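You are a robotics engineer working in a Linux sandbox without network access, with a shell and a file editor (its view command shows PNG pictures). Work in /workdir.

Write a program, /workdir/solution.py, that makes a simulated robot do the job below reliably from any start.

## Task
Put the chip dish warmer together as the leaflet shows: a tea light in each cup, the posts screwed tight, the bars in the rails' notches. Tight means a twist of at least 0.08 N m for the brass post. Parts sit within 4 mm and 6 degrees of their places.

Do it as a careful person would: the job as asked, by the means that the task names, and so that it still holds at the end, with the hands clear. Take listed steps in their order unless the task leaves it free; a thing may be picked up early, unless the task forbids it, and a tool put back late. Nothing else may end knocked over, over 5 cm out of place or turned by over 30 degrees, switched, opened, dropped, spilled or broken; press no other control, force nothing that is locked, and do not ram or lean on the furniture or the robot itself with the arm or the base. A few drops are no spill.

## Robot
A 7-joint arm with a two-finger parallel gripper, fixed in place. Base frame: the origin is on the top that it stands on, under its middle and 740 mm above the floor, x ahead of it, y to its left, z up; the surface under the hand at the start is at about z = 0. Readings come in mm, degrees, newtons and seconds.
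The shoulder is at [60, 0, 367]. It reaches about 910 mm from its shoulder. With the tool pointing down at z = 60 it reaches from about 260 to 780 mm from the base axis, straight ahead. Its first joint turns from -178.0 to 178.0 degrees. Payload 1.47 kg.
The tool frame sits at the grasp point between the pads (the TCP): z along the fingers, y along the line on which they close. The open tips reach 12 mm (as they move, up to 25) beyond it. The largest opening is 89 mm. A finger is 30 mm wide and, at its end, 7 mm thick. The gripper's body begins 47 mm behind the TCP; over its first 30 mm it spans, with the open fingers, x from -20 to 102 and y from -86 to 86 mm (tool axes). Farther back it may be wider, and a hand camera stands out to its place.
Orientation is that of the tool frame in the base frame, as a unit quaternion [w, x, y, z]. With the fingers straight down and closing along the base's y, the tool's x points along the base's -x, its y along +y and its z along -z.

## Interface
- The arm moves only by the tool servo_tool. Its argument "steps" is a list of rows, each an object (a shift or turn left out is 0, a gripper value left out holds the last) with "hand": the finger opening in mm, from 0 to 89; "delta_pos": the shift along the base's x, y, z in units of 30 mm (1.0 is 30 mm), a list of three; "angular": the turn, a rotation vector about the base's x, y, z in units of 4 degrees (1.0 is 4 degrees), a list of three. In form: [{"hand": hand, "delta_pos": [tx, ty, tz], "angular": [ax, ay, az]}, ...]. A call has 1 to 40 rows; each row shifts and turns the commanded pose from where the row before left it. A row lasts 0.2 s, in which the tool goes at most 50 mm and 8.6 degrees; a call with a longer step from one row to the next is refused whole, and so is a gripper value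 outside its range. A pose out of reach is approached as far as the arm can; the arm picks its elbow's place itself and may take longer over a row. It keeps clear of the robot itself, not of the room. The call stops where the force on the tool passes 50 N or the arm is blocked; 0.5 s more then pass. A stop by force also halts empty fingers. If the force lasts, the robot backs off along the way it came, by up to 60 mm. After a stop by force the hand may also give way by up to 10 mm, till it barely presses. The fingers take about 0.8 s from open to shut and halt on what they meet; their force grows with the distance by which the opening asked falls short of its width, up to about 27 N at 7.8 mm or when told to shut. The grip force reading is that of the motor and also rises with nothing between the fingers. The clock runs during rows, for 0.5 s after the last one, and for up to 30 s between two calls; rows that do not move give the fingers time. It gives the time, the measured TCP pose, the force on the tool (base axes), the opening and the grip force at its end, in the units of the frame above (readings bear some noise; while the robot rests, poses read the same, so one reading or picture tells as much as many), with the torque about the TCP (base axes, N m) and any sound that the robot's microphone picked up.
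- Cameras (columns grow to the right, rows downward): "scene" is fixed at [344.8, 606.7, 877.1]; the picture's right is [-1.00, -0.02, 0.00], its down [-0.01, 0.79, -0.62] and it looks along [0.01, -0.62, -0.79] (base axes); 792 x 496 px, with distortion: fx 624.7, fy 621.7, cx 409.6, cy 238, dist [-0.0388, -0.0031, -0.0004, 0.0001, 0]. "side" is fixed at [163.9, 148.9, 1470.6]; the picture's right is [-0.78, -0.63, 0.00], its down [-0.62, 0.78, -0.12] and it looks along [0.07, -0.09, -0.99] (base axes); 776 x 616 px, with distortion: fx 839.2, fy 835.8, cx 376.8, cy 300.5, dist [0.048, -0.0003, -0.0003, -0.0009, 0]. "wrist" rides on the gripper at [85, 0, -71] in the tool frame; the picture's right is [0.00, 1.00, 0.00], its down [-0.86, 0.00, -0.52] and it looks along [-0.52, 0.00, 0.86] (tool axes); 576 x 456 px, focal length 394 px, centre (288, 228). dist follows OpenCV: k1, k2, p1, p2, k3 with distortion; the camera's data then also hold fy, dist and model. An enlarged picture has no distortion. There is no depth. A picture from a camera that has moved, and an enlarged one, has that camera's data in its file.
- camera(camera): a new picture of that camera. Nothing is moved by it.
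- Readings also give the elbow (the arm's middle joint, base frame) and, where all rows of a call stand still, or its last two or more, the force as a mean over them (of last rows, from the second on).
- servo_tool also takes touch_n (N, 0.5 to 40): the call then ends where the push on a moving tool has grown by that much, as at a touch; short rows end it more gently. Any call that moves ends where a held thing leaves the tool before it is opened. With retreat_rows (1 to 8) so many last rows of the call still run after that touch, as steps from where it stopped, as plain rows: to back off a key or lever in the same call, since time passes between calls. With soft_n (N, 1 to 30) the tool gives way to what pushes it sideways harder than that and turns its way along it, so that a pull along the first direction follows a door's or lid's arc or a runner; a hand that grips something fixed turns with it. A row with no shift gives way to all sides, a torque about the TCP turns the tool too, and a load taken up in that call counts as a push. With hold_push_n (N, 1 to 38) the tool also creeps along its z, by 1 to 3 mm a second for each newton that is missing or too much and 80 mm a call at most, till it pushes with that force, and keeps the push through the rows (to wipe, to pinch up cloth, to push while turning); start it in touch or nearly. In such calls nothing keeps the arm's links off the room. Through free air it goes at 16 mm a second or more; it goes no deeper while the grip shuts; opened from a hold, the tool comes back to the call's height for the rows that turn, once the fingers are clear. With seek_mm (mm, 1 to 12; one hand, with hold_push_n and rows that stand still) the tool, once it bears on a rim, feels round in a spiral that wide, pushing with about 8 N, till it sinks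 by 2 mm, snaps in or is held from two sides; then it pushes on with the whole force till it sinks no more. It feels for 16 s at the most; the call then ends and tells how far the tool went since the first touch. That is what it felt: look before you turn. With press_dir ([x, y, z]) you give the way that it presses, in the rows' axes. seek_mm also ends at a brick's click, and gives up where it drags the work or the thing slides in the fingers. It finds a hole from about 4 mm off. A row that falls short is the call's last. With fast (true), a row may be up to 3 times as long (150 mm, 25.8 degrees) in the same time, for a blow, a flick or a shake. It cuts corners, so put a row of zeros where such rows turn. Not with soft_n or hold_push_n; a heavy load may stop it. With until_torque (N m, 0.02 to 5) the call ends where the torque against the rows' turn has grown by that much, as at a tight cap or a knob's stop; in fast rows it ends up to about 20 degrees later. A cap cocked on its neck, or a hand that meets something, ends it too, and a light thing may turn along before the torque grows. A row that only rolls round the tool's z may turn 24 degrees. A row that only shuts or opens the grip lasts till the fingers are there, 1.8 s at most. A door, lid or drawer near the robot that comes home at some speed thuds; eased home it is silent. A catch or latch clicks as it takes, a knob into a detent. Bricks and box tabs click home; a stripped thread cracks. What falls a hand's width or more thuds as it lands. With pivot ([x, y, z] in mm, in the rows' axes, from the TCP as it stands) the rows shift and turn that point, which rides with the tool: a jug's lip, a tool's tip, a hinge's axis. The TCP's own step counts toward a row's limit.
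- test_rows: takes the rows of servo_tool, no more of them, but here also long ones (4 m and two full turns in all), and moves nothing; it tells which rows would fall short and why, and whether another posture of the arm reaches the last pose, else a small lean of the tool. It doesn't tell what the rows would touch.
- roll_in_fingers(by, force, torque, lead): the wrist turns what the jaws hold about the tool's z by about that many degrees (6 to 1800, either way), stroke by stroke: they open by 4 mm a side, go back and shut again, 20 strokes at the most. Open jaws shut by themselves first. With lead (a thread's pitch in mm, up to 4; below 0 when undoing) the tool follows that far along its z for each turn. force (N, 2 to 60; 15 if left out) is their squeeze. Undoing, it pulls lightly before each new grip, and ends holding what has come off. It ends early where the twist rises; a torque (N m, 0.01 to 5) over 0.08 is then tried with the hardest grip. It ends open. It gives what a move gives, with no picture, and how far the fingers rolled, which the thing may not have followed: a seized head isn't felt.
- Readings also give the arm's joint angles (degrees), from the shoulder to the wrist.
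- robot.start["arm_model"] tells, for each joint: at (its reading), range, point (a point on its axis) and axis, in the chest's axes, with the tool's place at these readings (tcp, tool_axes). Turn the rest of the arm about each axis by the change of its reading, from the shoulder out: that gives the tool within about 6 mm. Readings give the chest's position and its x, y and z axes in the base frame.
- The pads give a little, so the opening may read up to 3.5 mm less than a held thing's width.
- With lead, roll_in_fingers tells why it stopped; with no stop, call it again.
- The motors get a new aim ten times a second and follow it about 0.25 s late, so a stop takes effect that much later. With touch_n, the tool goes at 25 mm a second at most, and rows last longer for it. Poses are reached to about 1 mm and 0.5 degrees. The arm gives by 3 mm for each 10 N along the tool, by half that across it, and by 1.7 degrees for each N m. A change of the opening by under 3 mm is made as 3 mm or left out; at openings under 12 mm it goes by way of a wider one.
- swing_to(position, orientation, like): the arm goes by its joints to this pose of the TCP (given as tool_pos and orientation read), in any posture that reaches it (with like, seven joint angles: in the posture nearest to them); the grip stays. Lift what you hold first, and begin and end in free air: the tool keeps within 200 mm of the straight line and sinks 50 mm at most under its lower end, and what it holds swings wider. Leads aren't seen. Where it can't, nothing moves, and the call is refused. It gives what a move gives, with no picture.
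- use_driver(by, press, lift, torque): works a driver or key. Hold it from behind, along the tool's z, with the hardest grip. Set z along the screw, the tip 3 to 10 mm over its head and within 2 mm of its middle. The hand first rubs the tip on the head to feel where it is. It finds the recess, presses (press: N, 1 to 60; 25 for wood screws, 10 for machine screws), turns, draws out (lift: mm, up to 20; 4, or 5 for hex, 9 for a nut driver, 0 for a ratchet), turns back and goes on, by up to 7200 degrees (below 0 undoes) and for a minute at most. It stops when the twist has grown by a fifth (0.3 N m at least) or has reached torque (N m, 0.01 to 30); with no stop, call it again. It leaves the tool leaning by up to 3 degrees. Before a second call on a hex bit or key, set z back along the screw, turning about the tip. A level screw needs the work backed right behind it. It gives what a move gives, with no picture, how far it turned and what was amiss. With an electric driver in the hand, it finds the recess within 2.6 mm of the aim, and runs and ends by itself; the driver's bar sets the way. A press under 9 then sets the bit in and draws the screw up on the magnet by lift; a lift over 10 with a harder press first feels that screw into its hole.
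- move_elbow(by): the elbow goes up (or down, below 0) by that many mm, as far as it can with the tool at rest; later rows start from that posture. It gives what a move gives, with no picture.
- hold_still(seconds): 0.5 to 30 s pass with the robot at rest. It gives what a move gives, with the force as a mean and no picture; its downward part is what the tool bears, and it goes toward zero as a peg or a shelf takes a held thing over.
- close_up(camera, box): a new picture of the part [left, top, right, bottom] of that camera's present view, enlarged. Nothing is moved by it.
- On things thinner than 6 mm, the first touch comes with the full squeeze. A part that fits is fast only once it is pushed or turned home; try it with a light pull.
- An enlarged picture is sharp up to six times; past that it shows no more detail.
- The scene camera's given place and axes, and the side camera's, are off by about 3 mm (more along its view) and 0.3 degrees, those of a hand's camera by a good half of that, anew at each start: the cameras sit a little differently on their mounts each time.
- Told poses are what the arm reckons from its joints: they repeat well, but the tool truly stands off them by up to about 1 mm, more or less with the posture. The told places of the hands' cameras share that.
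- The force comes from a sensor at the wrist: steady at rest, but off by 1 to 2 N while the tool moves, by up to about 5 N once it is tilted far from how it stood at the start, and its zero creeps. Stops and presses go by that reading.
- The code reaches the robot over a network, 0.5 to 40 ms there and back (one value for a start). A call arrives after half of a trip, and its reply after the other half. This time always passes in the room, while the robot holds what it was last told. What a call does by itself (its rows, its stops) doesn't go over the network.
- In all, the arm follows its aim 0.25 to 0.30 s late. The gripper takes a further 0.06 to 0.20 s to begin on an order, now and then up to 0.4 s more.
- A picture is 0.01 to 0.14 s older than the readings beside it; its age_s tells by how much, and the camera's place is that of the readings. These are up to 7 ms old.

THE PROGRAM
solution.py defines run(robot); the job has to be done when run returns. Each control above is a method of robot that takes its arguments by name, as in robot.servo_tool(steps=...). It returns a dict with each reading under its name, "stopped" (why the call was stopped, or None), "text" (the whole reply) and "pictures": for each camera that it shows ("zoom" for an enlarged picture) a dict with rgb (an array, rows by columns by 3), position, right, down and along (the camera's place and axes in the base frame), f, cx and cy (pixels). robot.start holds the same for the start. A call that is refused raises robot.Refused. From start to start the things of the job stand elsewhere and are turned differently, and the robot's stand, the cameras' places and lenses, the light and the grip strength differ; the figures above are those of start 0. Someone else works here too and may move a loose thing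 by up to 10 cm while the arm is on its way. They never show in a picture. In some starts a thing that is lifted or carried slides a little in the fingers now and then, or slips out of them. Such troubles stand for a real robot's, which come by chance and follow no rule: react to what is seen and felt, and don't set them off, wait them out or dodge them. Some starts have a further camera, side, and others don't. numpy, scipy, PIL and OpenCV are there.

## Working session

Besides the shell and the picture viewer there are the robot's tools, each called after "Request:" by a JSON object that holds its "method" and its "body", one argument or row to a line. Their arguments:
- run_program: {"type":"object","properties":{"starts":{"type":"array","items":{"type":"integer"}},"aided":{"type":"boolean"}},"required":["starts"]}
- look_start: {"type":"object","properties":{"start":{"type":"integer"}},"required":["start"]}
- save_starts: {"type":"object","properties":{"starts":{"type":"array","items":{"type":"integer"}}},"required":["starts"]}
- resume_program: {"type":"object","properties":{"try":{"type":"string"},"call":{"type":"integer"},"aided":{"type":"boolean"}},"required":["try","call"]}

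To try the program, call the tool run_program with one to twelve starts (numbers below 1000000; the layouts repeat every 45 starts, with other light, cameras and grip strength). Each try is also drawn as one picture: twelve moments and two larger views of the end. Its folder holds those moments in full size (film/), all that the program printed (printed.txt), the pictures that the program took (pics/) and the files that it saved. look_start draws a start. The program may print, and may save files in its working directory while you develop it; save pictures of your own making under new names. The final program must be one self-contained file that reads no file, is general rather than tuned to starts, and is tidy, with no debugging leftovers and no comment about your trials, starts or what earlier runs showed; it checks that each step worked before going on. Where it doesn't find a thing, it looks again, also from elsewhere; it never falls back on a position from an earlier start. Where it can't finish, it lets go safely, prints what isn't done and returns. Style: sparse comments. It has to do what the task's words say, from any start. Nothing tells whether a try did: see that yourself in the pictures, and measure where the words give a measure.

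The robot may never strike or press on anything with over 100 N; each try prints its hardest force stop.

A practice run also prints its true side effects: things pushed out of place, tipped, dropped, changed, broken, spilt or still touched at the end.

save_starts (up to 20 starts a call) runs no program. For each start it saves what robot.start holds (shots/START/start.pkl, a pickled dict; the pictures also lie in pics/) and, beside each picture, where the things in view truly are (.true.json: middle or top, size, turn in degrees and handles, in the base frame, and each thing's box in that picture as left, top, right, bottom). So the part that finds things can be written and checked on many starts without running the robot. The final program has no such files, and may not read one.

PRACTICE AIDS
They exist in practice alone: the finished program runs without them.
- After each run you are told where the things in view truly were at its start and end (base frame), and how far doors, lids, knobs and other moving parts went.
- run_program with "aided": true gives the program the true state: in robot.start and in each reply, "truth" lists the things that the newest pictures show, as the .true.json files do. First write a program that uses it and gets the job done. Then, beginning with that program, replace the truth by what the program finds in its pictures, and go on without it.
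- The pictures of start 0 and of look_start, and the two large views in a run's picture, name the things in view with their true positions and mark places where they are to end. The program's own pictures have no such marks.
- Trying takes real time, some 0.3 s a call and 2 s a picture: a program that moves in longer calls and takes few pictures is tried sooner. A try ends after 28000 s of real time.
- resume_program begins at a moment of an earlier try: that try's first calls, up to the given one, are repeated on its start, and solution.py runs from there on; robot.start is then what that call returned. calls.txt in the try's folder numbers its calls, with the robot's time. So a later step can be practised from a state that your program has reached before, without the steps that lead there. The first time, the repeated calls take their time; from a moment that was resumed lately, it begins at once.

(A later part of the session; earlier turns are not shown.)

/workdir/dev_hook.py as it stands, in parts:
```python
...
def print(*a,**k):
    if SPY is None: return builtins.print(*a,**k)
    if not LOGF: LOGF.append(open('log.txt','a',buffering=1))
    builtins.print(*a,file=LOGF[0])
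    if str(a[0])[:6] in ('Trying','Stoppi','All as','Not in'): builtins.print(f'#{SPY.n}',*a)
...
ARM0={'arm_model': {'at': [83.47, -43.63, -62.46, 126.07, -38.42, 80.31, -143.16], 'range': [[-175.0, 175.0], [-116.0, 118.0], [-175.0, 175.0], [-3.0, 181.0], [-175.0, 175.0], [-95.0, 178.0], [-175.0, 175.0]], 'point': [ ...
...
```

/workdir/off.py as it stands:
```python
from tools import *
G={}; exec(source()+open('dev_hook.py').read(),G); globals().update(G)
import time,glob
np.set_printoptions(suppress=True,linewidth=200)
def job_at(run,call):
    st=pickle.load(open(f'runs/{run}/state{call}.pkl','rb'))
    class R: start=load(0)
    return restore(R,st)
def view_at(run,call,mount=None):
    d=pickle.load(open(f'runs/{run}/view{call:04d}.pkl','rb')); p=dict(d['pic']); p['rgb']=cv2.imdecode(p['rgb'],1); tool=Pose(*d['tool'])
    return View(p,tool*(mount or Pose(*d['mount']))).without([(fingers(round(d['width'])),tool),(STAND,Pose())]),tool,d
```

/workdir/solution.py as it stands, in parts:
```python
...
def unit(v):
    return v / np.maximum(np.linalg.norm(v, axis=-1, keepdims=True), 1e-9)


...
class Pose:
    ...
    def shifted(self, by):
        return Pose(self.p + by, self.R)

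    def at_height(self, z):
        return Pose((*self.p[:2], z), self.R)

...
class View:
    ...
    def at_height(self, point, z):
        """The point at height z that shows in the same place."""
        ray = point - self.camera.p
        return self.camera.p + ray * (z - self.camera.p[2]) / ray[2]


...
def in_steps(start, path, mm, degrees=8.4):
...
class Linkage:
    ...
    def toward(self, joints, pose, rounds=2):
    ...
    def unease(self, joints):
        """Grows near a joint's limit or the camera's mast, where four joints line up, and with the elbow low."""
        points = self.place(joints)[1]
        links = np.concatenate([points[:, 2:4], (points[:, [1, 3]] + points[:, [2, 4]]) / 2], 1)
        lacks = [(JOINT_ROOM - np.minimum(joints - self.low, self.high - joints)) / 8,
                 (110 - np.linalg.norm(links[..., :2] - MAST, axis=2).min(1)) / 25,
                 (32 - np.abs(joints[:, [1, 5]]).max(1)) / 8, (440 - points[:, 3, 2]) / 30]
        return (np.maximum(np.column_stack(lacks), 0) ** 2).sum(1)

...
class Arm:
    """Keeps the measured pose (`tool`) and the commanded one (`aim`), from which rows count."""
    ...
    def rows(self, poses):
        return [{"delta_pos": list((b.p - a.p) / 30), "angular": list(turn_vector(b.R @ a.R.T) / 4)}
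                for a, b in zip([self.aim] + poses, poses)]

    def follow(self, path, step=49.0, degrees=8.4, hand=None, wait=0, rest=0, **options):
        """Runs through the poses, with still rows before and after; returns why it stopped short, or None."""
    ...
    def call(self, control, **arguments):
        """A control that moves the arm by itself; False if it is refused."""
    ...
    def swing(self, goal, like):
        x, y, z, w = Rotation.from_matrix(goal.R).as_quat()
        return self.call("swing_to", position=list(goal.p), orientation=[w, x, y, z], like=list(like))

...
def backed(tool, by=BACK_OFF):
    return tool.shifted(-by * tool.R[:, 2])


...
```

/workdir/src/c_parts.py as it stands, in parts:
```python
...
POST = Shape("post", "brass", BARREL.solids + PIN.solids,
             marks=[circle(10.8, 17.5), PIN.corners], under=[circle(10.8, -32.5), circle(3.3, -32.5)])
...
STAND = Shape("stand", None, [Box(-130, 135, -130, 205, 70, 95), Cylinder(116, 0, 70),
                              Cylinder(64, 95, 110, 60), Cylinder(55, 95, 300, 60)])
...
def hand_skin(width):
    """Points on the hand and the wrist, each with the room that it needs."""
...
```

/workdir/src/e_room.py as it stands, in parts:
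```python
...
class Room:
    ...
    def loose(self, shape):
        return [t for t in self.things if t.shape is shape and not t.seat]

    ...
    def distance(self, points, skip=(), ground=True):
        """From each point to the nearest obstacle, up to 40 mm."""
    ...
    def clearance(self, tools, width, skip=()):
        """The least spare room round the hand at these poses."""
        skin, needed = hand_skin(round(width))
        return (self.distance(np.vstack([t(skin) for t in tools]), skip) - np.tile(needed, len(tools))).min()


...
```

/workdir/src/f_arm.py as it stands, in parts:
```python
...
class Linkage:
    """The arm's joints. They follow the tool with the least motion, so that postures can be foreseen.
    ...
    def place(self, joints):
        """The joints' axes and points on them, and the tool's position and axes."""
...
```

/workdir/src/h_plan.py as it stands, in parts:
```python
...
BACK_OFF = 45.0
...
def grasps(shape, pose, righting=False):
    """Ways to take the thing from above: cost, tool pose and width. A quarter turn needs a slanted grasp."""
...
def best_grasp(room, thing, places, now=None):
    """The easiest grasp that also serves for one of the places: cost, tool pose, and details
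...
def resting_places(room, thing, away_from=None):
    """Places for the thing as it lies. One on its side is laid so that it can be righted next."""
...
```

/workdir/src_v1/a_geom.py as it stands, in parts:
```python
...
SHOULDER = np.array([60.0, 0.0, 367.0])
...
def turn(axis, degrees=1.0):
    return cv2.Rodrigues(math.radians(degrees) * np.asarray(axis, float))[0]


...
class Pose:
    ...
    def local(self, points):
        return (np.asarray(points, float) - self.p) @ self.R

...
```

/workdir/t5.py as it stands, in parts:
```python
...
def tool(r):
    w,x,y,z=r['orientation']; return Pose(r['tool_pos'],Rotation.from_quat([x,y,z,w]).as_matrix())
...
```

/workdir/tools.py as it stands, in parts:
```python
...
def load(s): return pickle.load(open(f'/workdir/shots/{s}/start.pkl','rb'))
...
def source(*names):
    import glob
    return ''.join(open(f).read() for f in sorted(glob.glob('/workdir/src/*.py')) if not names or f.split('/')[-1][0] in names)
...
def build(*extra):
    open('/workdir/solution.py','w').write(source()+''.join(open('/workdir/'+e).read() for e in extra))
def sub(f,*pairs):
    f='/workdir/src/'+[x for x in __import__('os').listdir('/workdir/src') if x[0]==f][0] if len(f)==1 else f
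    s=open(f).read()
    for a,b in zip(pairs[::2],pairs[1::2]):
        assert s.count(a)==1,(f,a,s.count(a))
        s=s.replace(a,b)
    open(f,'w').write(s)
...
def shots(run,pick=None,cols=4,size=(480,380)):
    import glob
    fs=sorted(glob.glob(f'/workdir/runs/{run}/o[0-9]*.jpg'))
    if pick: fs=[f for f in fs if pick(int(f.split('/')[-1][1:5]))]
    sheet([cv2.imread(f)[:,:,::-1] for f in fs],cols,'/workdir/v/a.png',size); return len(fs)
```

```bash
cd /workdir && head -8 runs/043_start72/printed.txt | cut -c1-260; cat > t24.py <<'E'
from tools import *
G={}; exec(source(),G); globals().update(G)
np.set_printoptions(suppress=True,linewidth=200)
L=Linkage(load(0))
D=pickle.load(open('runs/043_start72/probe.pkl','rb'))
def geo(q):
    ax,pt,p,R=L.place(np.array([q],float)); F=Pose(SHOULDER,turn(Z,q[0]))
    return f"wrist(link1) {F.local(pt[0,4]).round()} j7 {F.local(pt[0,6]).round()} elbow {F.local(pt[0,3]).round()} ax6 {(ax[0,5]@F.R).round(1)} d{np.linalg.norm(pt[0,4]-SHOULDER):.0f}"
for i,(k,z,r,j,q,got,st) in enumerate(D):
    if i+1==len(D) or D[i+1][:2]!=(k,z): print(k,z,r,got.round(),'STOP' if st else 'dev' if np.abs(q-got).max()>5 else 'fine',geo(got))
for q in ([-128,-50,98,159,82,51,-5],[-130,-30,96,164,69,32,10],[-115,45,96,170,-75,47,46],[-83,58,93,170,-81,59,49],[-124,-33,105,162,76,33,-49]): print(q,geo(q))
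E
python3 t24.py
```

```text
1 z130 r275 dev 41 [-103.  -65.   89.  156.   78.   68.  -52.] foreseen [-98. -65.  87. 161.  79.  68. -52.] got [-86. -25.  73. 165.  48.  32. -33.]  back None
1 z190 r225 dev 20 [ -82.  -61.   65.  166.   59.   68. -103.] foreseen [ -76.  -66.   61.  170.   58.   71. -102.] got [-57. -48.  41. 173.  38.  53. -86.]  back None
3 z130 r275 dev 12 [-100.  -32.   86.  159.   58.   39.  -41.] foreseen [-92. -34.  80. 164.  60.  40. -41.] got [-86. -24.  73. 165.  48.  32. -33.]  back None
3 z190 r225 dev 9 [-69. -45.  51. 168.  44.  54. -92.] foreseen [-64. -52.  48. 172.  44.  57. -92.] got [-57. -47.  40. 173.  37.  53. -86.]  back None
4 z130 r250 dev 14 [-84. -22.  69. 165.  44.  30. -30.] foreseen [-75. -27.  64. 170.  49.  32. -33.] got [-65. -21.  51. 171.  37.  27. -25.]  back None
4 z190 r200 dev 12 [-57. -48.  41. 173.  38.  53. -87.] foreseen [-53. -56.  39. 177.  38.  59. -86.] got [-44. -53.  27. 179.  27.  54. -78.]  back None
6 z130 r225 dev 7 [-60. -20.  44. 172.  32.  26. -21.] foreseen [-54. -26.  42. 176.  37.  29. -24.] got [-49. -24.  35. 177.  31.  27. -20.]  back None
6 z190 fine [-44. -53.  28. 178.  27.  54. -79.] back None
1 130 275 [-86. -25.  73. 165.  48.  32. -33.] dev wrist(link1) [ 66. 206.  11.] j7 [133. 241. -86.] elbow [-108.   50.  273.] ax6 [-0.5  0.9 -0. ] d216
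1 190 225 [-57. -48.  41. 173.  38.  53. -86.] dev wrist(link1) [114. 113.  71.] j7 [190. 121. -26.] elbow [-191.   35.  226.] ax6 [-0.1  1.  -0. ] d176
3 130 275 [-86. -24.  73. 165.  48.  32. -33.] dev wrist(link1) [ 66. 205.  10.] j7 [133. 241. -87.] elbow [-106.   50.  274.] ax6 [-0.5  0.9 -0. ] d216
3 190 225 [-57. -47.  40. 173.  37.  53. -86.] dev wrist(link1) [117. 110.  70.] j7 [192. 118. -27.] elbow [-186.   34.  230.] ax6 [-0.1  1.   0. ] d175
4 130 250 [-65. -21.  51. 171.  37.  27. -25.] dev wrist(link1) [120. 140.  10.] j7 [193. 160. -88.] elbow [-73.  41. 286.] ax6 [-0.3  1.  -0. ] d185
4 190 200 [-44. -53.  27. 179.  27.  54. -78.] dev wrist(link1) [112.  63.  69.] j7 [188.  64. -28.] elbow [-205.   24.  214.] ax6 [-0.  1.  0.] d146
6 130 225 [-49. -24.  35. 177.  31.  27. -20.] dev wrist(link1) [131.  86.  10.] j7 [206.  92. -87.] elbow [-81.  30. 285.] ax6 [-0.1  1.  -0. ] d157
6 190 200 [-44. -53.  28. 178.  27.  54. -79.] fine wrist(link1) [112.  64.  69.] j7 [189.  66. -28.] elbow [-204.   24.  215.] ax6 [-0.  1.  0.] d147
15 130 325 [ 45.  -4. -72. 158. -11.  24.   8.] dev wrist(link1) [  79. -239.   10.] j7 [ 115. -305.  -87.] elbow [ -6. -50. 293.] ax6 [ 0.9  0.5 -0. ] d252
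15 190 200 [  9. -62. -46. 177. -45.  64. -28.] fine wrist(link1) [  88. -109.   70.] j7 [ 165. -112.  -27.] elbow [-240.  -38.  172.] ax6 [ 0.  1. -0.] d157
17 130 200 [ 21. -53. -72. 177. -70.  54.  42.] fine wrist(link1) [  64. -140.   10.] j7 [ 140. -144.  -87.] elbow [-225.  -50.  189.] ax6 [0.1 1.  0. ] d154
17 190 200 [ 23. -78. -61. 175. -60.  80. -17.] fine wrist(link1) [  57. -141.   69.] j7 [ 133. -148.  -28.] elbow [-281.  -46.   88.] ax6 [ 0.1  1.  -0. ] d167
19 130 200 [ 27. -71. -80. 176. -79.  72.  48.] fine wrist(link1) [  49. -150.   10.] j7 [ 125. -156.  -87.] elbow [-275.  -52.  102.] ax6 [ 0.1  1.  -0. ] d159
19 190 200 [ 30. -90. -66. 173. -66.  92. -11.] fine wrist(link1) [  38. -156.   70.] j7 [ 114. -164.  -28.] elbow [-293.  -48.   24.] ax6 [ 0.1  1.  -0. ] d175
22 130 200 [100.  73. -98. 174.  80.  74. -49.] STOP wrist(link1) [ -45. -162.   10.] j7 [-120. -170.  -87.] elbow [279. -52.  91.] ax6 [ 0.1 -1.  -0. ] d169
22 190 200 [ 108.   75. -121.  174.   58.   78. -102.] fine wrist(link1) [ -61. -140.   70.] j7 [-136. -147.  -27.] elbow [276. -45. 103.] ax6 [ 0.1 -1.  -0. ] d168
24 130 200 [ 104.   50. -106.  174.   69.   52.  -44.] STOP wrist(link1) [ -60. -158.   10.] j7 [-136. -167.  -87.] elbow [214. -51. 200.] ax6 [ 0.1 -1.  -0. ] d169
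24 190 200 [ 105.   81. -118.  174.   62.   84. -105.] dev wrist(link1) [ -51. -146.   69.] j7 [-127. -153.  -28.] elbow [285. -47.  71.] ax6 [ 0.1 -1.   0. ] d170
36 130 250 [-144.   42.  102.  168.  -66.   46.   45.] dev wrist(link1) [-48. 195.   9.] j7 [-121.  217.  -88.] elbow [189.  51. 224.] ax6 [-0.3 -1.  -0. ] d201
36 190 225 [-141.   91.  110.  168.  -70.   95.   -8.] dev wrist(link1) [-25. 187.  69.] j7 [-99. 202. -28.] elbow [293.  49.  15.] ax6 [-0.2 -1.  -0. ] d201
38 130 225 [-143.   46.  101.  168.  -68.   49.   46.] STOP wrist(link1) [-44. 197.   9.] j7 [-117.  218.  -88.] elbow [202.  52. 212.] ax6 [-0.3 -1.   0. ] d202
38 190 225 [-142.   88.  111.  168.  -69.   92.   -8.] dev wrist(link1) [-29. 185.  70.] j7 [-104.  200.  -27.] elbow [292.  49.  31.] ax6 [-0.2 -1.   0. ] d200
40 130 225 [-141.   73.   95.  168.  -81.   74.   51.] STOP wrist(link1) [-30. 199.  10.] j7 [-104.  216.  -87.] elbow [278.  52.  92.] ax6 [-0.2 -1.  -0. ] d202
40 190 225 [-141.   94.  110.  168.  -72.   98.   -7.] dev wrist(link1) [-22. 186.  69.] j7 [-97. 201. -28.] elbow [294.  50.  -3.] ax6 [-0.2 -1.  -0. ] d200
[-128, -50, 98, 159, 82, 51, -5] wrist(link1) [-23. 245. -26.] j7 [  43.  281. -124.] elbow [-229.   52.  183.] ax6 [-0.4  0.9  0. ] d248
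[-130, -30, 96, 164, 69, 32, 10] wrist(link1) [-13. 220. -24.] j7 [  53.  260. -121.] elbow [-151.   52.  251.] ax6 [-0.5  0.9 -0. ] d222
[-115, 45, 96, 170, -75, 47, 46] wrist(link1) [-36. 187.  -8.] j7 [-109.  206. -105.] elbow [203.  52. 211.] ax6 [-0.2 -1.  -0. ] d191
[-83, 58, 93, 170, -81, 59, 49] wrist(link1) [-31. 188.  -8.] j7 [-106.  204. -105.] elbow [247.  53. 158.] ax6 [-0.2 -1.  -0. ] d191
[-124, -33, 105, 162, 76, 33, -49] wrist(link1) [-46. 224. -40.] j7 [  17.  266. -137.] elbow [-171.   51.  238.] ax6 [-0.6  0.8 -0. ] d232
```

```bash
cd /workdir && grep -n "#22[0-9]\|#23[0-9]" runs/042_start75/log.txt | cut -c1-150; python3 - <<'E'
from tools import *
sub('f','''        points = self.place(joints)[1]
''','''        axes, points = self.place(joints)[:2]
        shoulder, wrist = (np.stack([points[:, k], points[:, k] + out * axes[:, k]], 1) for k, out in ((1, 62), (5, -48)))
''','''                 (32 - np''','''                 (160 - np.linalg.norm(shoulder[:, None] - wrist[:, :, None], axis=3).min((1, 2))) / 6,
                 (32 - np''','''"""Grows near a joint's limit or the camera's mast, where four joints line up, and with the elbow low."""''',
'''"""Grows near a joint's limit or the camera's mast, as the wrist's motor nears the shoulder's,
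        where four joints line up, and with the elbow low."""''')
E
cat > dev_g.py <<'E'
def run(robot):
    np.set_printoptions(suppress=True,linewidth=200)
    robot.start=dict(robot.start,**ARM0,pictures={'wrist':dict(position=[0,0,0],right=X,down=Y,along=Z)})
    arm=Arm(robot); L=arm.linkage
    def tests(label):
        out=unit((arm.aim.p-SHOULDER)*[1,1,0]); res=[]
        for n,d in (('up',Z),('out',out),('upout',unit(Z+out)),('in',-out),('left',np.cross(Z,out)),('right',-np.cross(Z,out))):
            r=robot.test_rows(steps=arm.rows(in_steps(arm.aim,[arm.aim.shifted(d*45)],49)))
            res.append(n+':'+('short' if 'short by' in r['text'] else 'ok'))
        print(label,arm.joints.round(),arm.tool.p.round(),arm.reply['elbow'],L.unease(arm.joints[None]).round(1),*res)
    tests('stuck')
    print(arm.call('move_elbow',by=100),arm.reply['text'][:200]); tests('elbow+100')
    print(arm.follow([arm.aim.at_height(320)]))
    for q in ([73,54,-2,143,75,-56,19],[122,71,-37,149,58,-17,60]):
        _,_,p,R=L.place(np.array([q],float)); print(q,p.round(),R[0].round(2).tolist())
    goal=Pose(p[0],R[0]); q=np.array([q],float)
    for pose in in_steps(goal,[goal.shifted(-40*Z+0*X)],10): q2=L.toward(q,pose)
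    print(arm.swing(goal,q[0])); tests('near mast')
    print(arm.follow([backed(arm.aim)],step=15)); print(arm.follow([arm.aim.shifted(100*Z)])); tests('after rise')
    print(arm.call('move_elbow',by=100),arm.reply['text'][:200]); tests('elbow+100')
    print(arm.follow([arm.aim.at_height(320)])); tests('end')
E
python3 -c "
from tools import *
build('dev_g.py'); st=load(0); open('solution.py','a').write('ARM0='+repr({'arm_model':st['arm_model'],'chest position':st['chest position']}))"
```

```text
112:  #220 SWING True [ 91. -78. -51. 156. -65.  80.  50.] -> [ 71. -34. -42. 141. -24.  68.  22.] off 4.0 2s w89
113:  #222 refit post e[ 0.6 -0.2 -0.4] tilt 90/90 s0.42 f0.94 s0.47 f0.96 pin 0.59
114:  #224 picked post at [377. 143.  21.] lean -35 twist -32 w 21.2 Fz -1.3
115:  #226 load post shift [ 0. -0. -0.] [-0.  -0.1 -0. ] e[0.6 0.1 0.3] tilt 0/0 w 21.2 s0.44 f0.96
116:  #227 MISPREDICT [ 73.  54.  -2. 143.  75. -56.  19.] -> [122.  71. -37. 149.  58. -17.  60.] foreseen [ 73.  58.  -2. 140.  74. -57.  22.]
117:  #228 above -0.3 F [-0.2  1.  -0.9] J [123.  73. -38. 150.  53. -16.  66.]
118:-- #229 t=460 set down
119:  #230 REACH [140.  70. -44. 155.  57.  -4.  66.] [-138.9, 212.0, 429.9] out of reach, approached as far as the arm can: row 1 (row 1: the arm wou
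120:  #231 REACH [140.  70. -44. 155.  57.  -3.  66.] [-138.9, 212.0, 429.9] out of reach, approached as far as the arm can: row 1 (row 1: the arm wou
121:  #232 REACH [140.  70. -44. 155.  57.  -3.  66.] [-138.9, 212.0, 429.9] out of reach, approached as far as the arm can: row 1 (row 1: the arm wou
122:  #233 REACH [140.  70. -44. 155.  57.  -3.  66.] [-138.9, 212.0, 429.9] out of reach, approached as far as the arm can: row 1 (row 1: the arm wou
124:  #234 REACH [140.  70. -44. 155.  57.  -3.  66.] [-138.9, 212.0, 429.9] out of reach, approached as far as the arm can: row 1 (row 1: the arm wou
125:  #235 REACH [140.  70. -44. 155.  57.  -3.  66.] [-138.9, 212.0, 429.9] out of reach, approached as far as the arm can: row 1 (row 1: the arm wou
126:  #238 SWING True [ 63. -17. -32. 133. -10.  62.  37.] -> [104. -57. -58. 139. -45.  83.  40.] off 5.0 2s w44
```

Request:
{"method": "resume_program", "body": {
  "try": "042_start72",
  "call": 27,
  "aided": true
}}

```text
start 72: the program ran to its end; ended at 71 s after 43 calls; force stops 0; side effects: none; picture: runs/044_start72/film.png
truly, at the start (base frame, mm): candle cup middle [609.0, 134.0, 16.0], turned -60.0 degrees; tea light middle [514.0, 185.0, 20.0], turned 29.0 degrees; candle cup middle [564.0, -8.0, 17.0], turned 157.0 degrees; tea light middle [501.0, 43.0, 20.0], turned 137.0 degrees; candle cup middle [347.0, -213.0, 17.0], turned 136.0 degrees; tea light middle [395.0, 22.0, 20.0], turned -41.0 degrees; notched rail middle [169.0, -358.0, 18.0], turned -137.0 degrees; notched rail middle [122.0, -334.0, 18.0], turned -135.0 degrees; grid bar middle [99.0, -191.0, 18.0], turned -135.0 degrees; grid bar middle [59.0, -231.0, 18.0], turned -135.0 degrees; grid bar middle [-78.0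, -332.0, 15.0], turned -122.0 degrees; grid bar middle [-20.0, -310.0, 18.0], turned -135.0 degrees; brass post middle [485.0, 237.0, 21.0], turned 137.0 degrees; brass post middle [324.0, 266.0, 11.0], turned 100.0 degrees; brass post middle [307.0, 166.0, 15.0], turned 78.0 degrees; brass post middle [355.0, 99.0, 21.0], turned -173.0 degrees
truly, at the end (base frame, mm): candle cup middle [609.0, 134.0, 16.0], turned -60.0 degrees; tea light middle [514.0, 185.0, 20.0], turned 29.0 degrees; candle cup middle [564.0, -8.0, 17.0], turned 157.0 degrees; tea light middle [501.0, 43.0, 20.0], turned 137.0 degrees; candle cup middle [481.0, -59.0, 17.0], turned 134.0 degrees; tea light middle [395.0, 22.0, 20.0], turned -41.0 degrees; notched rail middle [169.0, -358.0, 18.0], turned -137.0 degrees; notched rail middle [122.0, -334.0, 18.0], turned -135.0 degrees; grid bar middle [99.0, -191.0, 18.0], turned -135.0 degrees; grid bar middle [59.0, -231.0, 18.0], turned -135.0 degrees; grid bar middle [-78.0, -332.0, 15.0], turned -122.0 degrees; grid bar middle [-20.0, -310.0, 18.0], turned -135.0 degrees; brass post middle [485.0, 237.0, 21.0], turned 137.0 degrees; brass post middle [324.0, 266.0, 11.0], turned 100.0 degrees; brass post middle [307.0, 166.0, 15.0], turned 78.0 degrees; brass post middle [355.0, 99.0, 21.0], turned -173.0 degrees
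stuck [-128.  -50.   98.  159.   82.   51.   -5.] [ 252. -207.   93.] [242.9, 148.9, 547.8] [10.3] up:short out:ok upout:ok in:short left:ok right:ok
True time: 65.9
tool_pos: [252.0, -207.0, 92.9]
orientation: [0.004, -0.662, 0.75, -0.003]
wrist_force: [0.2, -0.1, -0.5]
wrist_torque: [0.0, 0.03, 0.0]
gripper_width: 28.1
grip_force: 0.0
joint angles: [-
elbow+100 [-128.  -50.   98.  159.   82.   51.   -5.] [ 252. -207.   93.] [242.9, 148.9, 547.8] [10.2] up:short out:ok upout:ok in:short left:ok right:ok
out of reach, approached as far as the arm can
[73, 54, -2, 143, 75, -56, 19] [[383. 190.  63.]] [[0.56, -0.25, 0.79], [-0.12, -0.97, -0.22], [0.82, 0.02, -0.57]]
[122, 71, -37, 149, 58, -17, 60] [[384. 202.  47.]] [[0.55, -0.24, 0.8], [-0.14, -0.97, -0.19], [0.82, -0.0, -0.57]]
False
near mast [-128.  -50.   98.  159.   82.   51.   -5.] [ 252. -207.   93.] [242.9, 148.9, 547.8] [10.2] up:short out:ok upout:ok in:short left:ok right:ok
out of reach, approached as far as the arm can
out of reach, approached as far as the arm can
after rise [-128.  -50.   98.  159.   82.   51.   -5.] [ 252. -207.   93.] [242.9, 148.9, 547.8] [10.2] up:short out:ok upout:ok in:short left:ok right:ok
True time: 69.5
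tool_pos: [252.0, -207.0, 92.9]
orientation: [0.004, -0.662, 0.75, -0.003]
wrist_force: [0.3, -0.1, -0.4]
wrist_torque: [0.02, 0.05, 0.0]
gripper_width: 28.1
grip_force: 0.1
joint angles: [
elbow+100 [-128.  -50.   98.  159.   82.   51.   -5.] [ 252. -207.   93.] [242.9, 148.9, 547.8] [10.2] up:short out:ok upout:ok in:short left:ok right:ok
out of reach, approached as far as the arm can
end [-128.  -50.   98.  159.   82.   51.   -5.] [ 252. -207.   93.] [242.9, 148.9, 547.8] [10.2] up:short out:ok upout:ok in:short left:ok right:ok
```

```bash
cd /workdir && cat > t25.py <<'E'
from tools import *
import re,glob
G={}; exec(source(),G); globals().update(G)
np.set_printoptions(suppress=True,linewidth=200)
L=Linkage(load(0))
def geo(q):
    ax,pt,p,R=L.place(np.array([q],float)); w=pt[0,4]; h=w-48*ax[0,5]; h2=w+48*ax[0,5]
    return STAND.solids[0].distance(np.array([w,h,h2])).round(),w.round(),h.round(),L.unease(np.array([q],float)).round(1)
for q in ([73,54,-2,143,75,-56,19],[73,58,-2,140,74,-57,22],[122,71,-37,149,58,-17,60],[123,73,-38,150,53,-16,66]): print(q,*geo(q))
Q=[]
for f in glob.glob('runs/04[02]*/printed.txt')+glob.glob('runs/03[789]*/printed.txt')+glob.glob('runs/042*/log.txt'):
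    for m in re.finditer(r'above .* J \[(.*)\]',open(f).read()): Q.append([float(x) for x in m[1].split()])
for q in sorted(Q,key=lambda q:geo(q)[0].min())[:8]: print(q,*geo(q))
for q in sorted(Q,key=lambda q:geo(q)[2][2])[:3]: print(q,*geo(q))
E
python3 t25.py; sed -n '/#14[0-9]/,/#16[0-5]/p' runs/042_start75/log.txt | cut -c1-200 | head -30;  python3 - <<'E'
from tools import *
print(shots('042_start75',lambda n: 146<=n<=160 or 265<=n<=270,4,(440,348)))
E
```

```text
[73, 54, -2, 143, 75, -56, 19] [57. 66. 79.] [141. 228. 147.] [139. 182. 161.] [0.6]
[73, 58, -2, 140, 74, -57, 22] [42. 48. 74.] [143. 230. 128.] [141. 184. 143.] [0.8]
[122, 71, -37, 149, 58, -17, 60] [ 64. 101.  32.] [150. 191. 157.] [168. 162. 191.] [3.7]
[123, 73, -38, 150, 53, -16, 66] [ 66. 107.  27.] [155. 182. 158.] [174. 157. 195.] [4.3]
[121.0, 72.0, -37.0, 149.0, 54.0, -17.0, 64.0] [ 63. 103.  26.] [156. 186. 155.] [174. 160. 190.] [3.3]
[123.0, 73.0, -38.0, 150.0, 53.0, -16.0, 66.0] [ 66. 107.  27.] [155. 182. 158.] [174. 157. 195.] [4.3]
[122.0, 72.0, -38.0, 150.0, 52.0, -16.0, 67.0] [ 68. 109.  29.] [157. 183. 160.] [176. 158. 196.] [3.7]
[110.0, 60.0, -12.0, 139.0, 30.0, -64.0, 22.0] [52. 54. 57.] [ 44. 248. 125.] [ 88. 235. 140.] [3.3]
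[137.0, 85.0, -44.0, 143.0, 76.0, 8.0, 54.0] [53. 84. 53.] [149. 221. 143.] [160. 188. 175.] [12.1]
[-51.0, -76.0, 126.0, 154.0, -10.0, -13.0, 120.0] [135. 179.  93.] [195. 183. 216.] [224. 201. 250.] [6.4]
[18.0, 66.0, 54.0, 143.0, -162.0, 74.0, 128.0] [152. 197. 108.] [110. 289. 222.] [ 95. 322. 253.] [2.2]
[144.0, -83.0, -122.0, 154.0, -154.0, 111.0, 136.0] [159. 198. 121.] [225. 165. 226.] [253. 193. 254.] [4.9]
[72.0, 90.0, -47.0, 121.0, 136.0, -7.0, -19.0] [250. 207. 294.] [385.  87. 104.] [342.  71.  90.] [13.2]
[-94.0, 100.0, 47.0, 142.0, -96.0, 25.0, -43.0] [165. 189. 147.] [295. -48. 137.] [324. -75. 110.] [28.1]
[-93.0, 93.0, 44.0, 145.0, -92.0, 18.0, -46.0] [146. 167. 134.] [274. -56. 140.] [302. -84. 111.] [17.7]
  #146 screwed True -176:0.01 240:0.02 -238:0.01 240:0.01 -241:0.00 240:-0.03 -240:0.00 240:-0.01 -241:0.00 240:-0.11!J-14 6:0.13 6:0.12 6:0.24 53:-0.01 [-90.  48.  72. 148. -78.  46.  56.] elbow 552
  #148 seated post True 0.47 f0.83 [-0.1  0.3  0.3] [-0.  -0.1 -0.1] e[ 0.2  0.1 -0.4] tilt 0/0
-- #148 t=287 insert
  #150 refit post e[ 0.5  0.1 -0.1] tilt 90/90 s0.52 f0.96 pin 0.70
Trying again: no way to take the post.
  #155 plate [-0.5  0.7  0. ] -0.04 s0.43 f0.98
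  stock [('rai', 168, -380, 18), ('rai', 56, -395, 19), ('bar', 59, -231, 18), ('bar', -20, -310, 18), ('bar', 99, -191, 18), ('bar', 19, -270, 18), ('pos', 292, 141, 11), ('pos', 377, 143, 21), ('pos
-- #155 t=298 recover
  #157 refit post e[ 0.3  0.4 -0. ] tilt 90/90 s0.51 f0.96 pin 0.69
Trying again: no way to take the post.
  #162 plate [ 0.3 -0.1  0. ] 0.03 s0.44 f0.98
7
```

View /workdir/v/a.png

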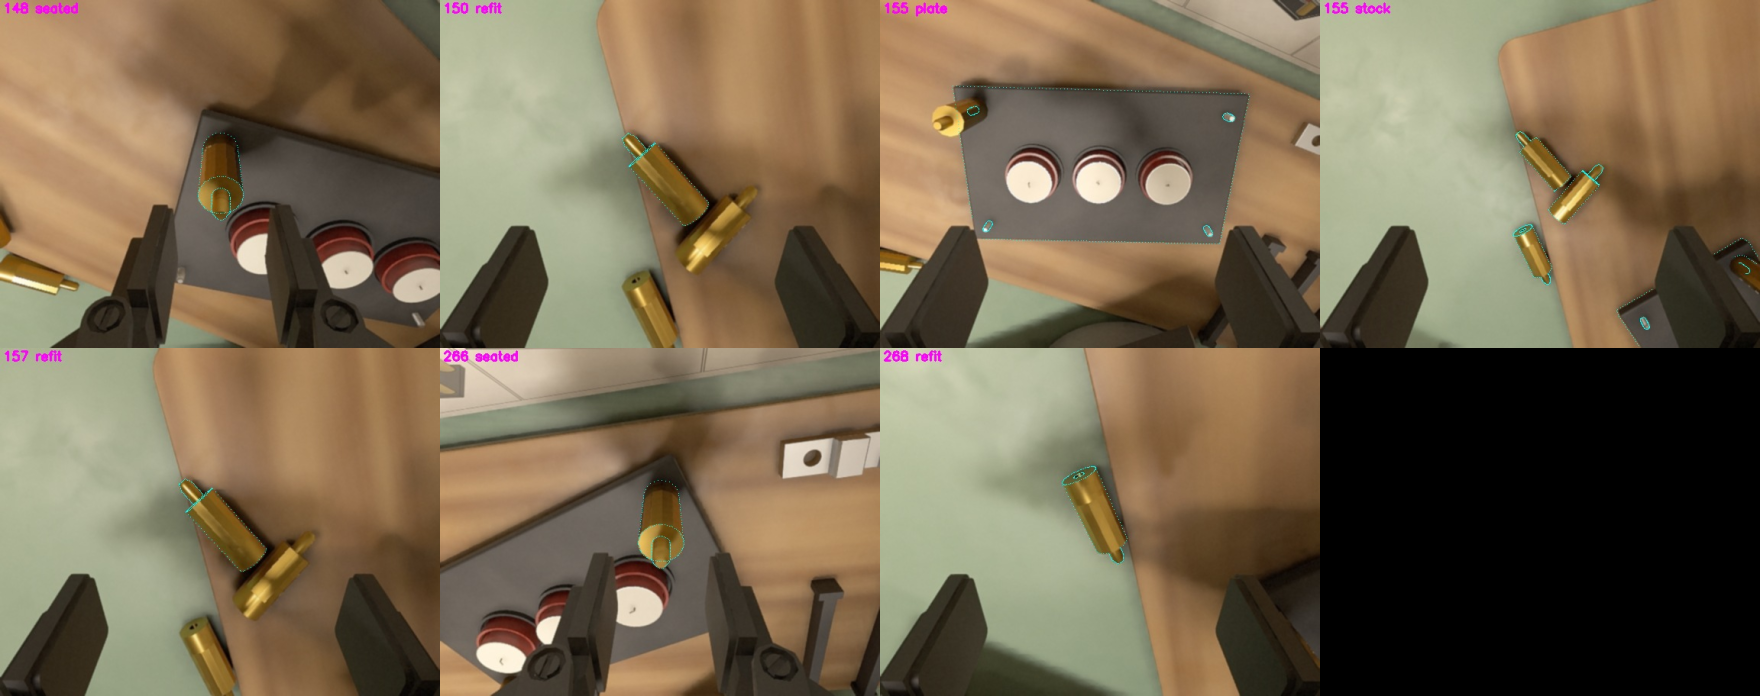

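```bash
cd /workdir && ls runs/042_start75/state*.pkl | tail -12 | tr '\n' ' '; cat > t26.py <<'E'
from off import *
job=job_at('042_start75',273); room=job.room
t=room.loose(POST)[0]; print(t.pose.p.round(1),t.pose.R.round(2),room.board.local(t.pose.p).round(1),room.board.local(t.pose((0,0,32))).round(1))
pl=resting_places(room,t); print(len(pl),sorted(round(c,1) for c,_ in pl)[:5])
for cost,tool,w in sorted(grasps(POST,t.pose),key=first):
    if w>60 and cost<12:
        skin,needed=hand_skin(w)
        way = [backed(tool, by) for by in (0, 15, 30, BACK_OFF)]
        s9,n9=hand_skin(w+9)
        print(round(cost,1),w,tool.p.round(1),'low',(tool(skin)[:,2]-needed).min().round(1),'cl',room.clearance([tool],w,[t]).round(1),room.clearance(way,w+9,[t]).round(1),(POST.distance(t.pose.local(tool(s9)))-n9).min().round(1))
print(best_grasp(room,t,pl))
E
python3 t26.py | head -40
```

```text
runs/042_start75/state273.pkl runs/042_start75/state280.pkl runs/042_start75/state288.pkl runs/042_start75/state295.pkl runs/042_start75/state302.pkl runs/042_start75/state310.pkl runs/042_start75/state319.pkl runs/042_start75/state45.pkl runs/042_start75/state58.pkl runs/042_start75/state71.pkl runs/042_start75/state84.pkl runs/042_start75/state95.pkl [291.7 141.3  10.8] [[-0.   -0.82 -0.58]
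 [ 0.    0.58 -0.82]
 [ 1.   -0.    0.  ]] [186.6 142.6   0.8] [155.1 137.2   0.8]
204 [np.float64(1.2), np.float64(1.2), np.float64(1.3), np.float64(1.3), np.float64(1.3)]
8.4 65 [294.2 139.5  22.4] low 1.8 cl -3.8 -5.8 3.5
8.5 65 [289.3 143.   22.4] low 1.8 cl -3.8 -5.8 3.5
8.8 65 [298.3 136.7  22.4] low 1.8 cl -3.8 -5.8 3.5
8.9 65 [285.2 145.9  22.4] low 1.8 cl -2.0 -2.8 3.5
9.2 65 [295.1 138.9  24.7] low 1.8 cl -4.6 -5.8 3.5
9.3 65 [290.2 142.3  24.7] low 1.8 cl -3.8 -5.7 3.5
9.3 65 [293.2 140.2  24.7] low 1.8 cl -4.0 -2.7 3.5
9.3 65 [288.3 143.7  24.7] low 1.8 cl -3.1 -1.7 3.5
9.6 65 [299.2 136.   24.7] low 1.8 cl -4.9 -5.8 3.5
9.7 65 [297.3 137.3  24.7] low 1.8 cl -5.1 -2.7 3.5
9.7 65 [286.1 145.2  24.7] low 1.8 cl -0.6 -0.8 3.5
9.8 65 [284.2 146.6  24.7] low 1.8 cl -3.0 -0.6 3.5
10.0 65 [296.1 138.2  26.4] low 1.8 cl -3.8 -5.9 3.5
10.1 65 [291.2 141.6  26.4] low 1.8 cl -2.9 -3.3 3.5
10.2 65 [292.2 140.9  26.4] low 1.8 cl -2.0 0.2 3.5
10.2 65 [287.3 144.4  26.4] low 1.8 cl 0.0 1.2 3.5
10.4 65 [300.2 135.3  26.4] low 1.8 cl -5.9 -5.9 3.5
10.5 65 [287.1 144.5  26.4] low 1.8 cl 1.2 -0.2 3.5
10.5 65 [296.3 138.   26.4] low 1.8 cl -4.1 -1.8 3.5
10.6 65 [289.3 143.   22.4] low 1.8 cl -3.8 -5.8 3.5
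10.7 65 [283.3 147.2  26.4] low 1.8 cl 0.5 2.5 3.5
10.7 65 [294.2 139.5  22.4] low 1.8 cl -3.8 -5.8 3.5
10.8 65 [296.8 137.7  27.3] low 1.8 cl -3.8 -5.9 3.5
10.9 65 [291.9 141.1  27.3] low 1.8 cl -1.3 -1.2 3.5
11.0 65 [285.2 145.9  22.4] low 1.8 cl -2.0 -2.8 3.5
11.0 65 [291.5 141.4  27.3] low 1.8 cl -2.0 -0.1 3.5
11.1 65 [286.6 144.9  27.3] low 1.8 cl 0.8 2.9 3.5
11.2 65 [298.3 136.7  22.4] low 1.8 cl -3.8 -5.8 3.5
11.2 65 [300.9 134.8  27.3] low 1.8 cl -4.2 -5.9 3.5
11.3 65 [287.8 144.   27.3] low 1.8 cl 1.8 1.7 3.5
11.4 65 [295.6 138.5  27.3] low 1.8 cl -2.2 -1.4 3.5
11.4 65 [288.3 143.7  24.7] low 1.8 cl -3.1 -1.7 3.5
11.5 65 [293.2 140.2  24.7] low 1.8 cl -4.0 -2.7 3.5
11.5 65 [282.5 147.7  27.3] low 1.8 cl 1.8 3.9 3.5
11.5 65 [290.2 142.3  24.7] low 1.8 cl -3.8 -5.7 3.5
11.6 65 [295.1 138.9  24.7] low 1.8 cl -4.6 -5.8 3.5
```

```bash
cd /workdir && ls && wc -l src/*.py
```

```text
base_exp.py
dev_a.py
dev_b.py
dev_c.py
dev_d.py
dev_e.py
dev_f.py
dev_g.py
dev_hook.py
dev_survey.py
m1.txt
mock.py
off.py
p0.txt
p1.txt
pics
plates.pkl
res.py
runs
shots
solution.py
src
src_v1
start0
t1.py
t10.py
t11.py
t12.py
t13.py
t14.py
t15.py
t16.py
t17.py
t2.py
t20.py
t21.py
t22.py
t23.py
t24.py
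t25.py
t26.py
t3.py
t4.py
t5.py
t6.py
t7.py
t8.py
t8b.py
t9.py
tools.py
v
  113 src/a_geom.py
   64 src/b_shapes.py
   71 src/c_parts.py
  242 src/d_vision.py
   98 src/e_room.py
  158 src/f_arm.py
  122 src/g_find.py
  200 src/h_plan.py
  232 src/i_handle.py
  288 src/j_job.py
 1588 total
```

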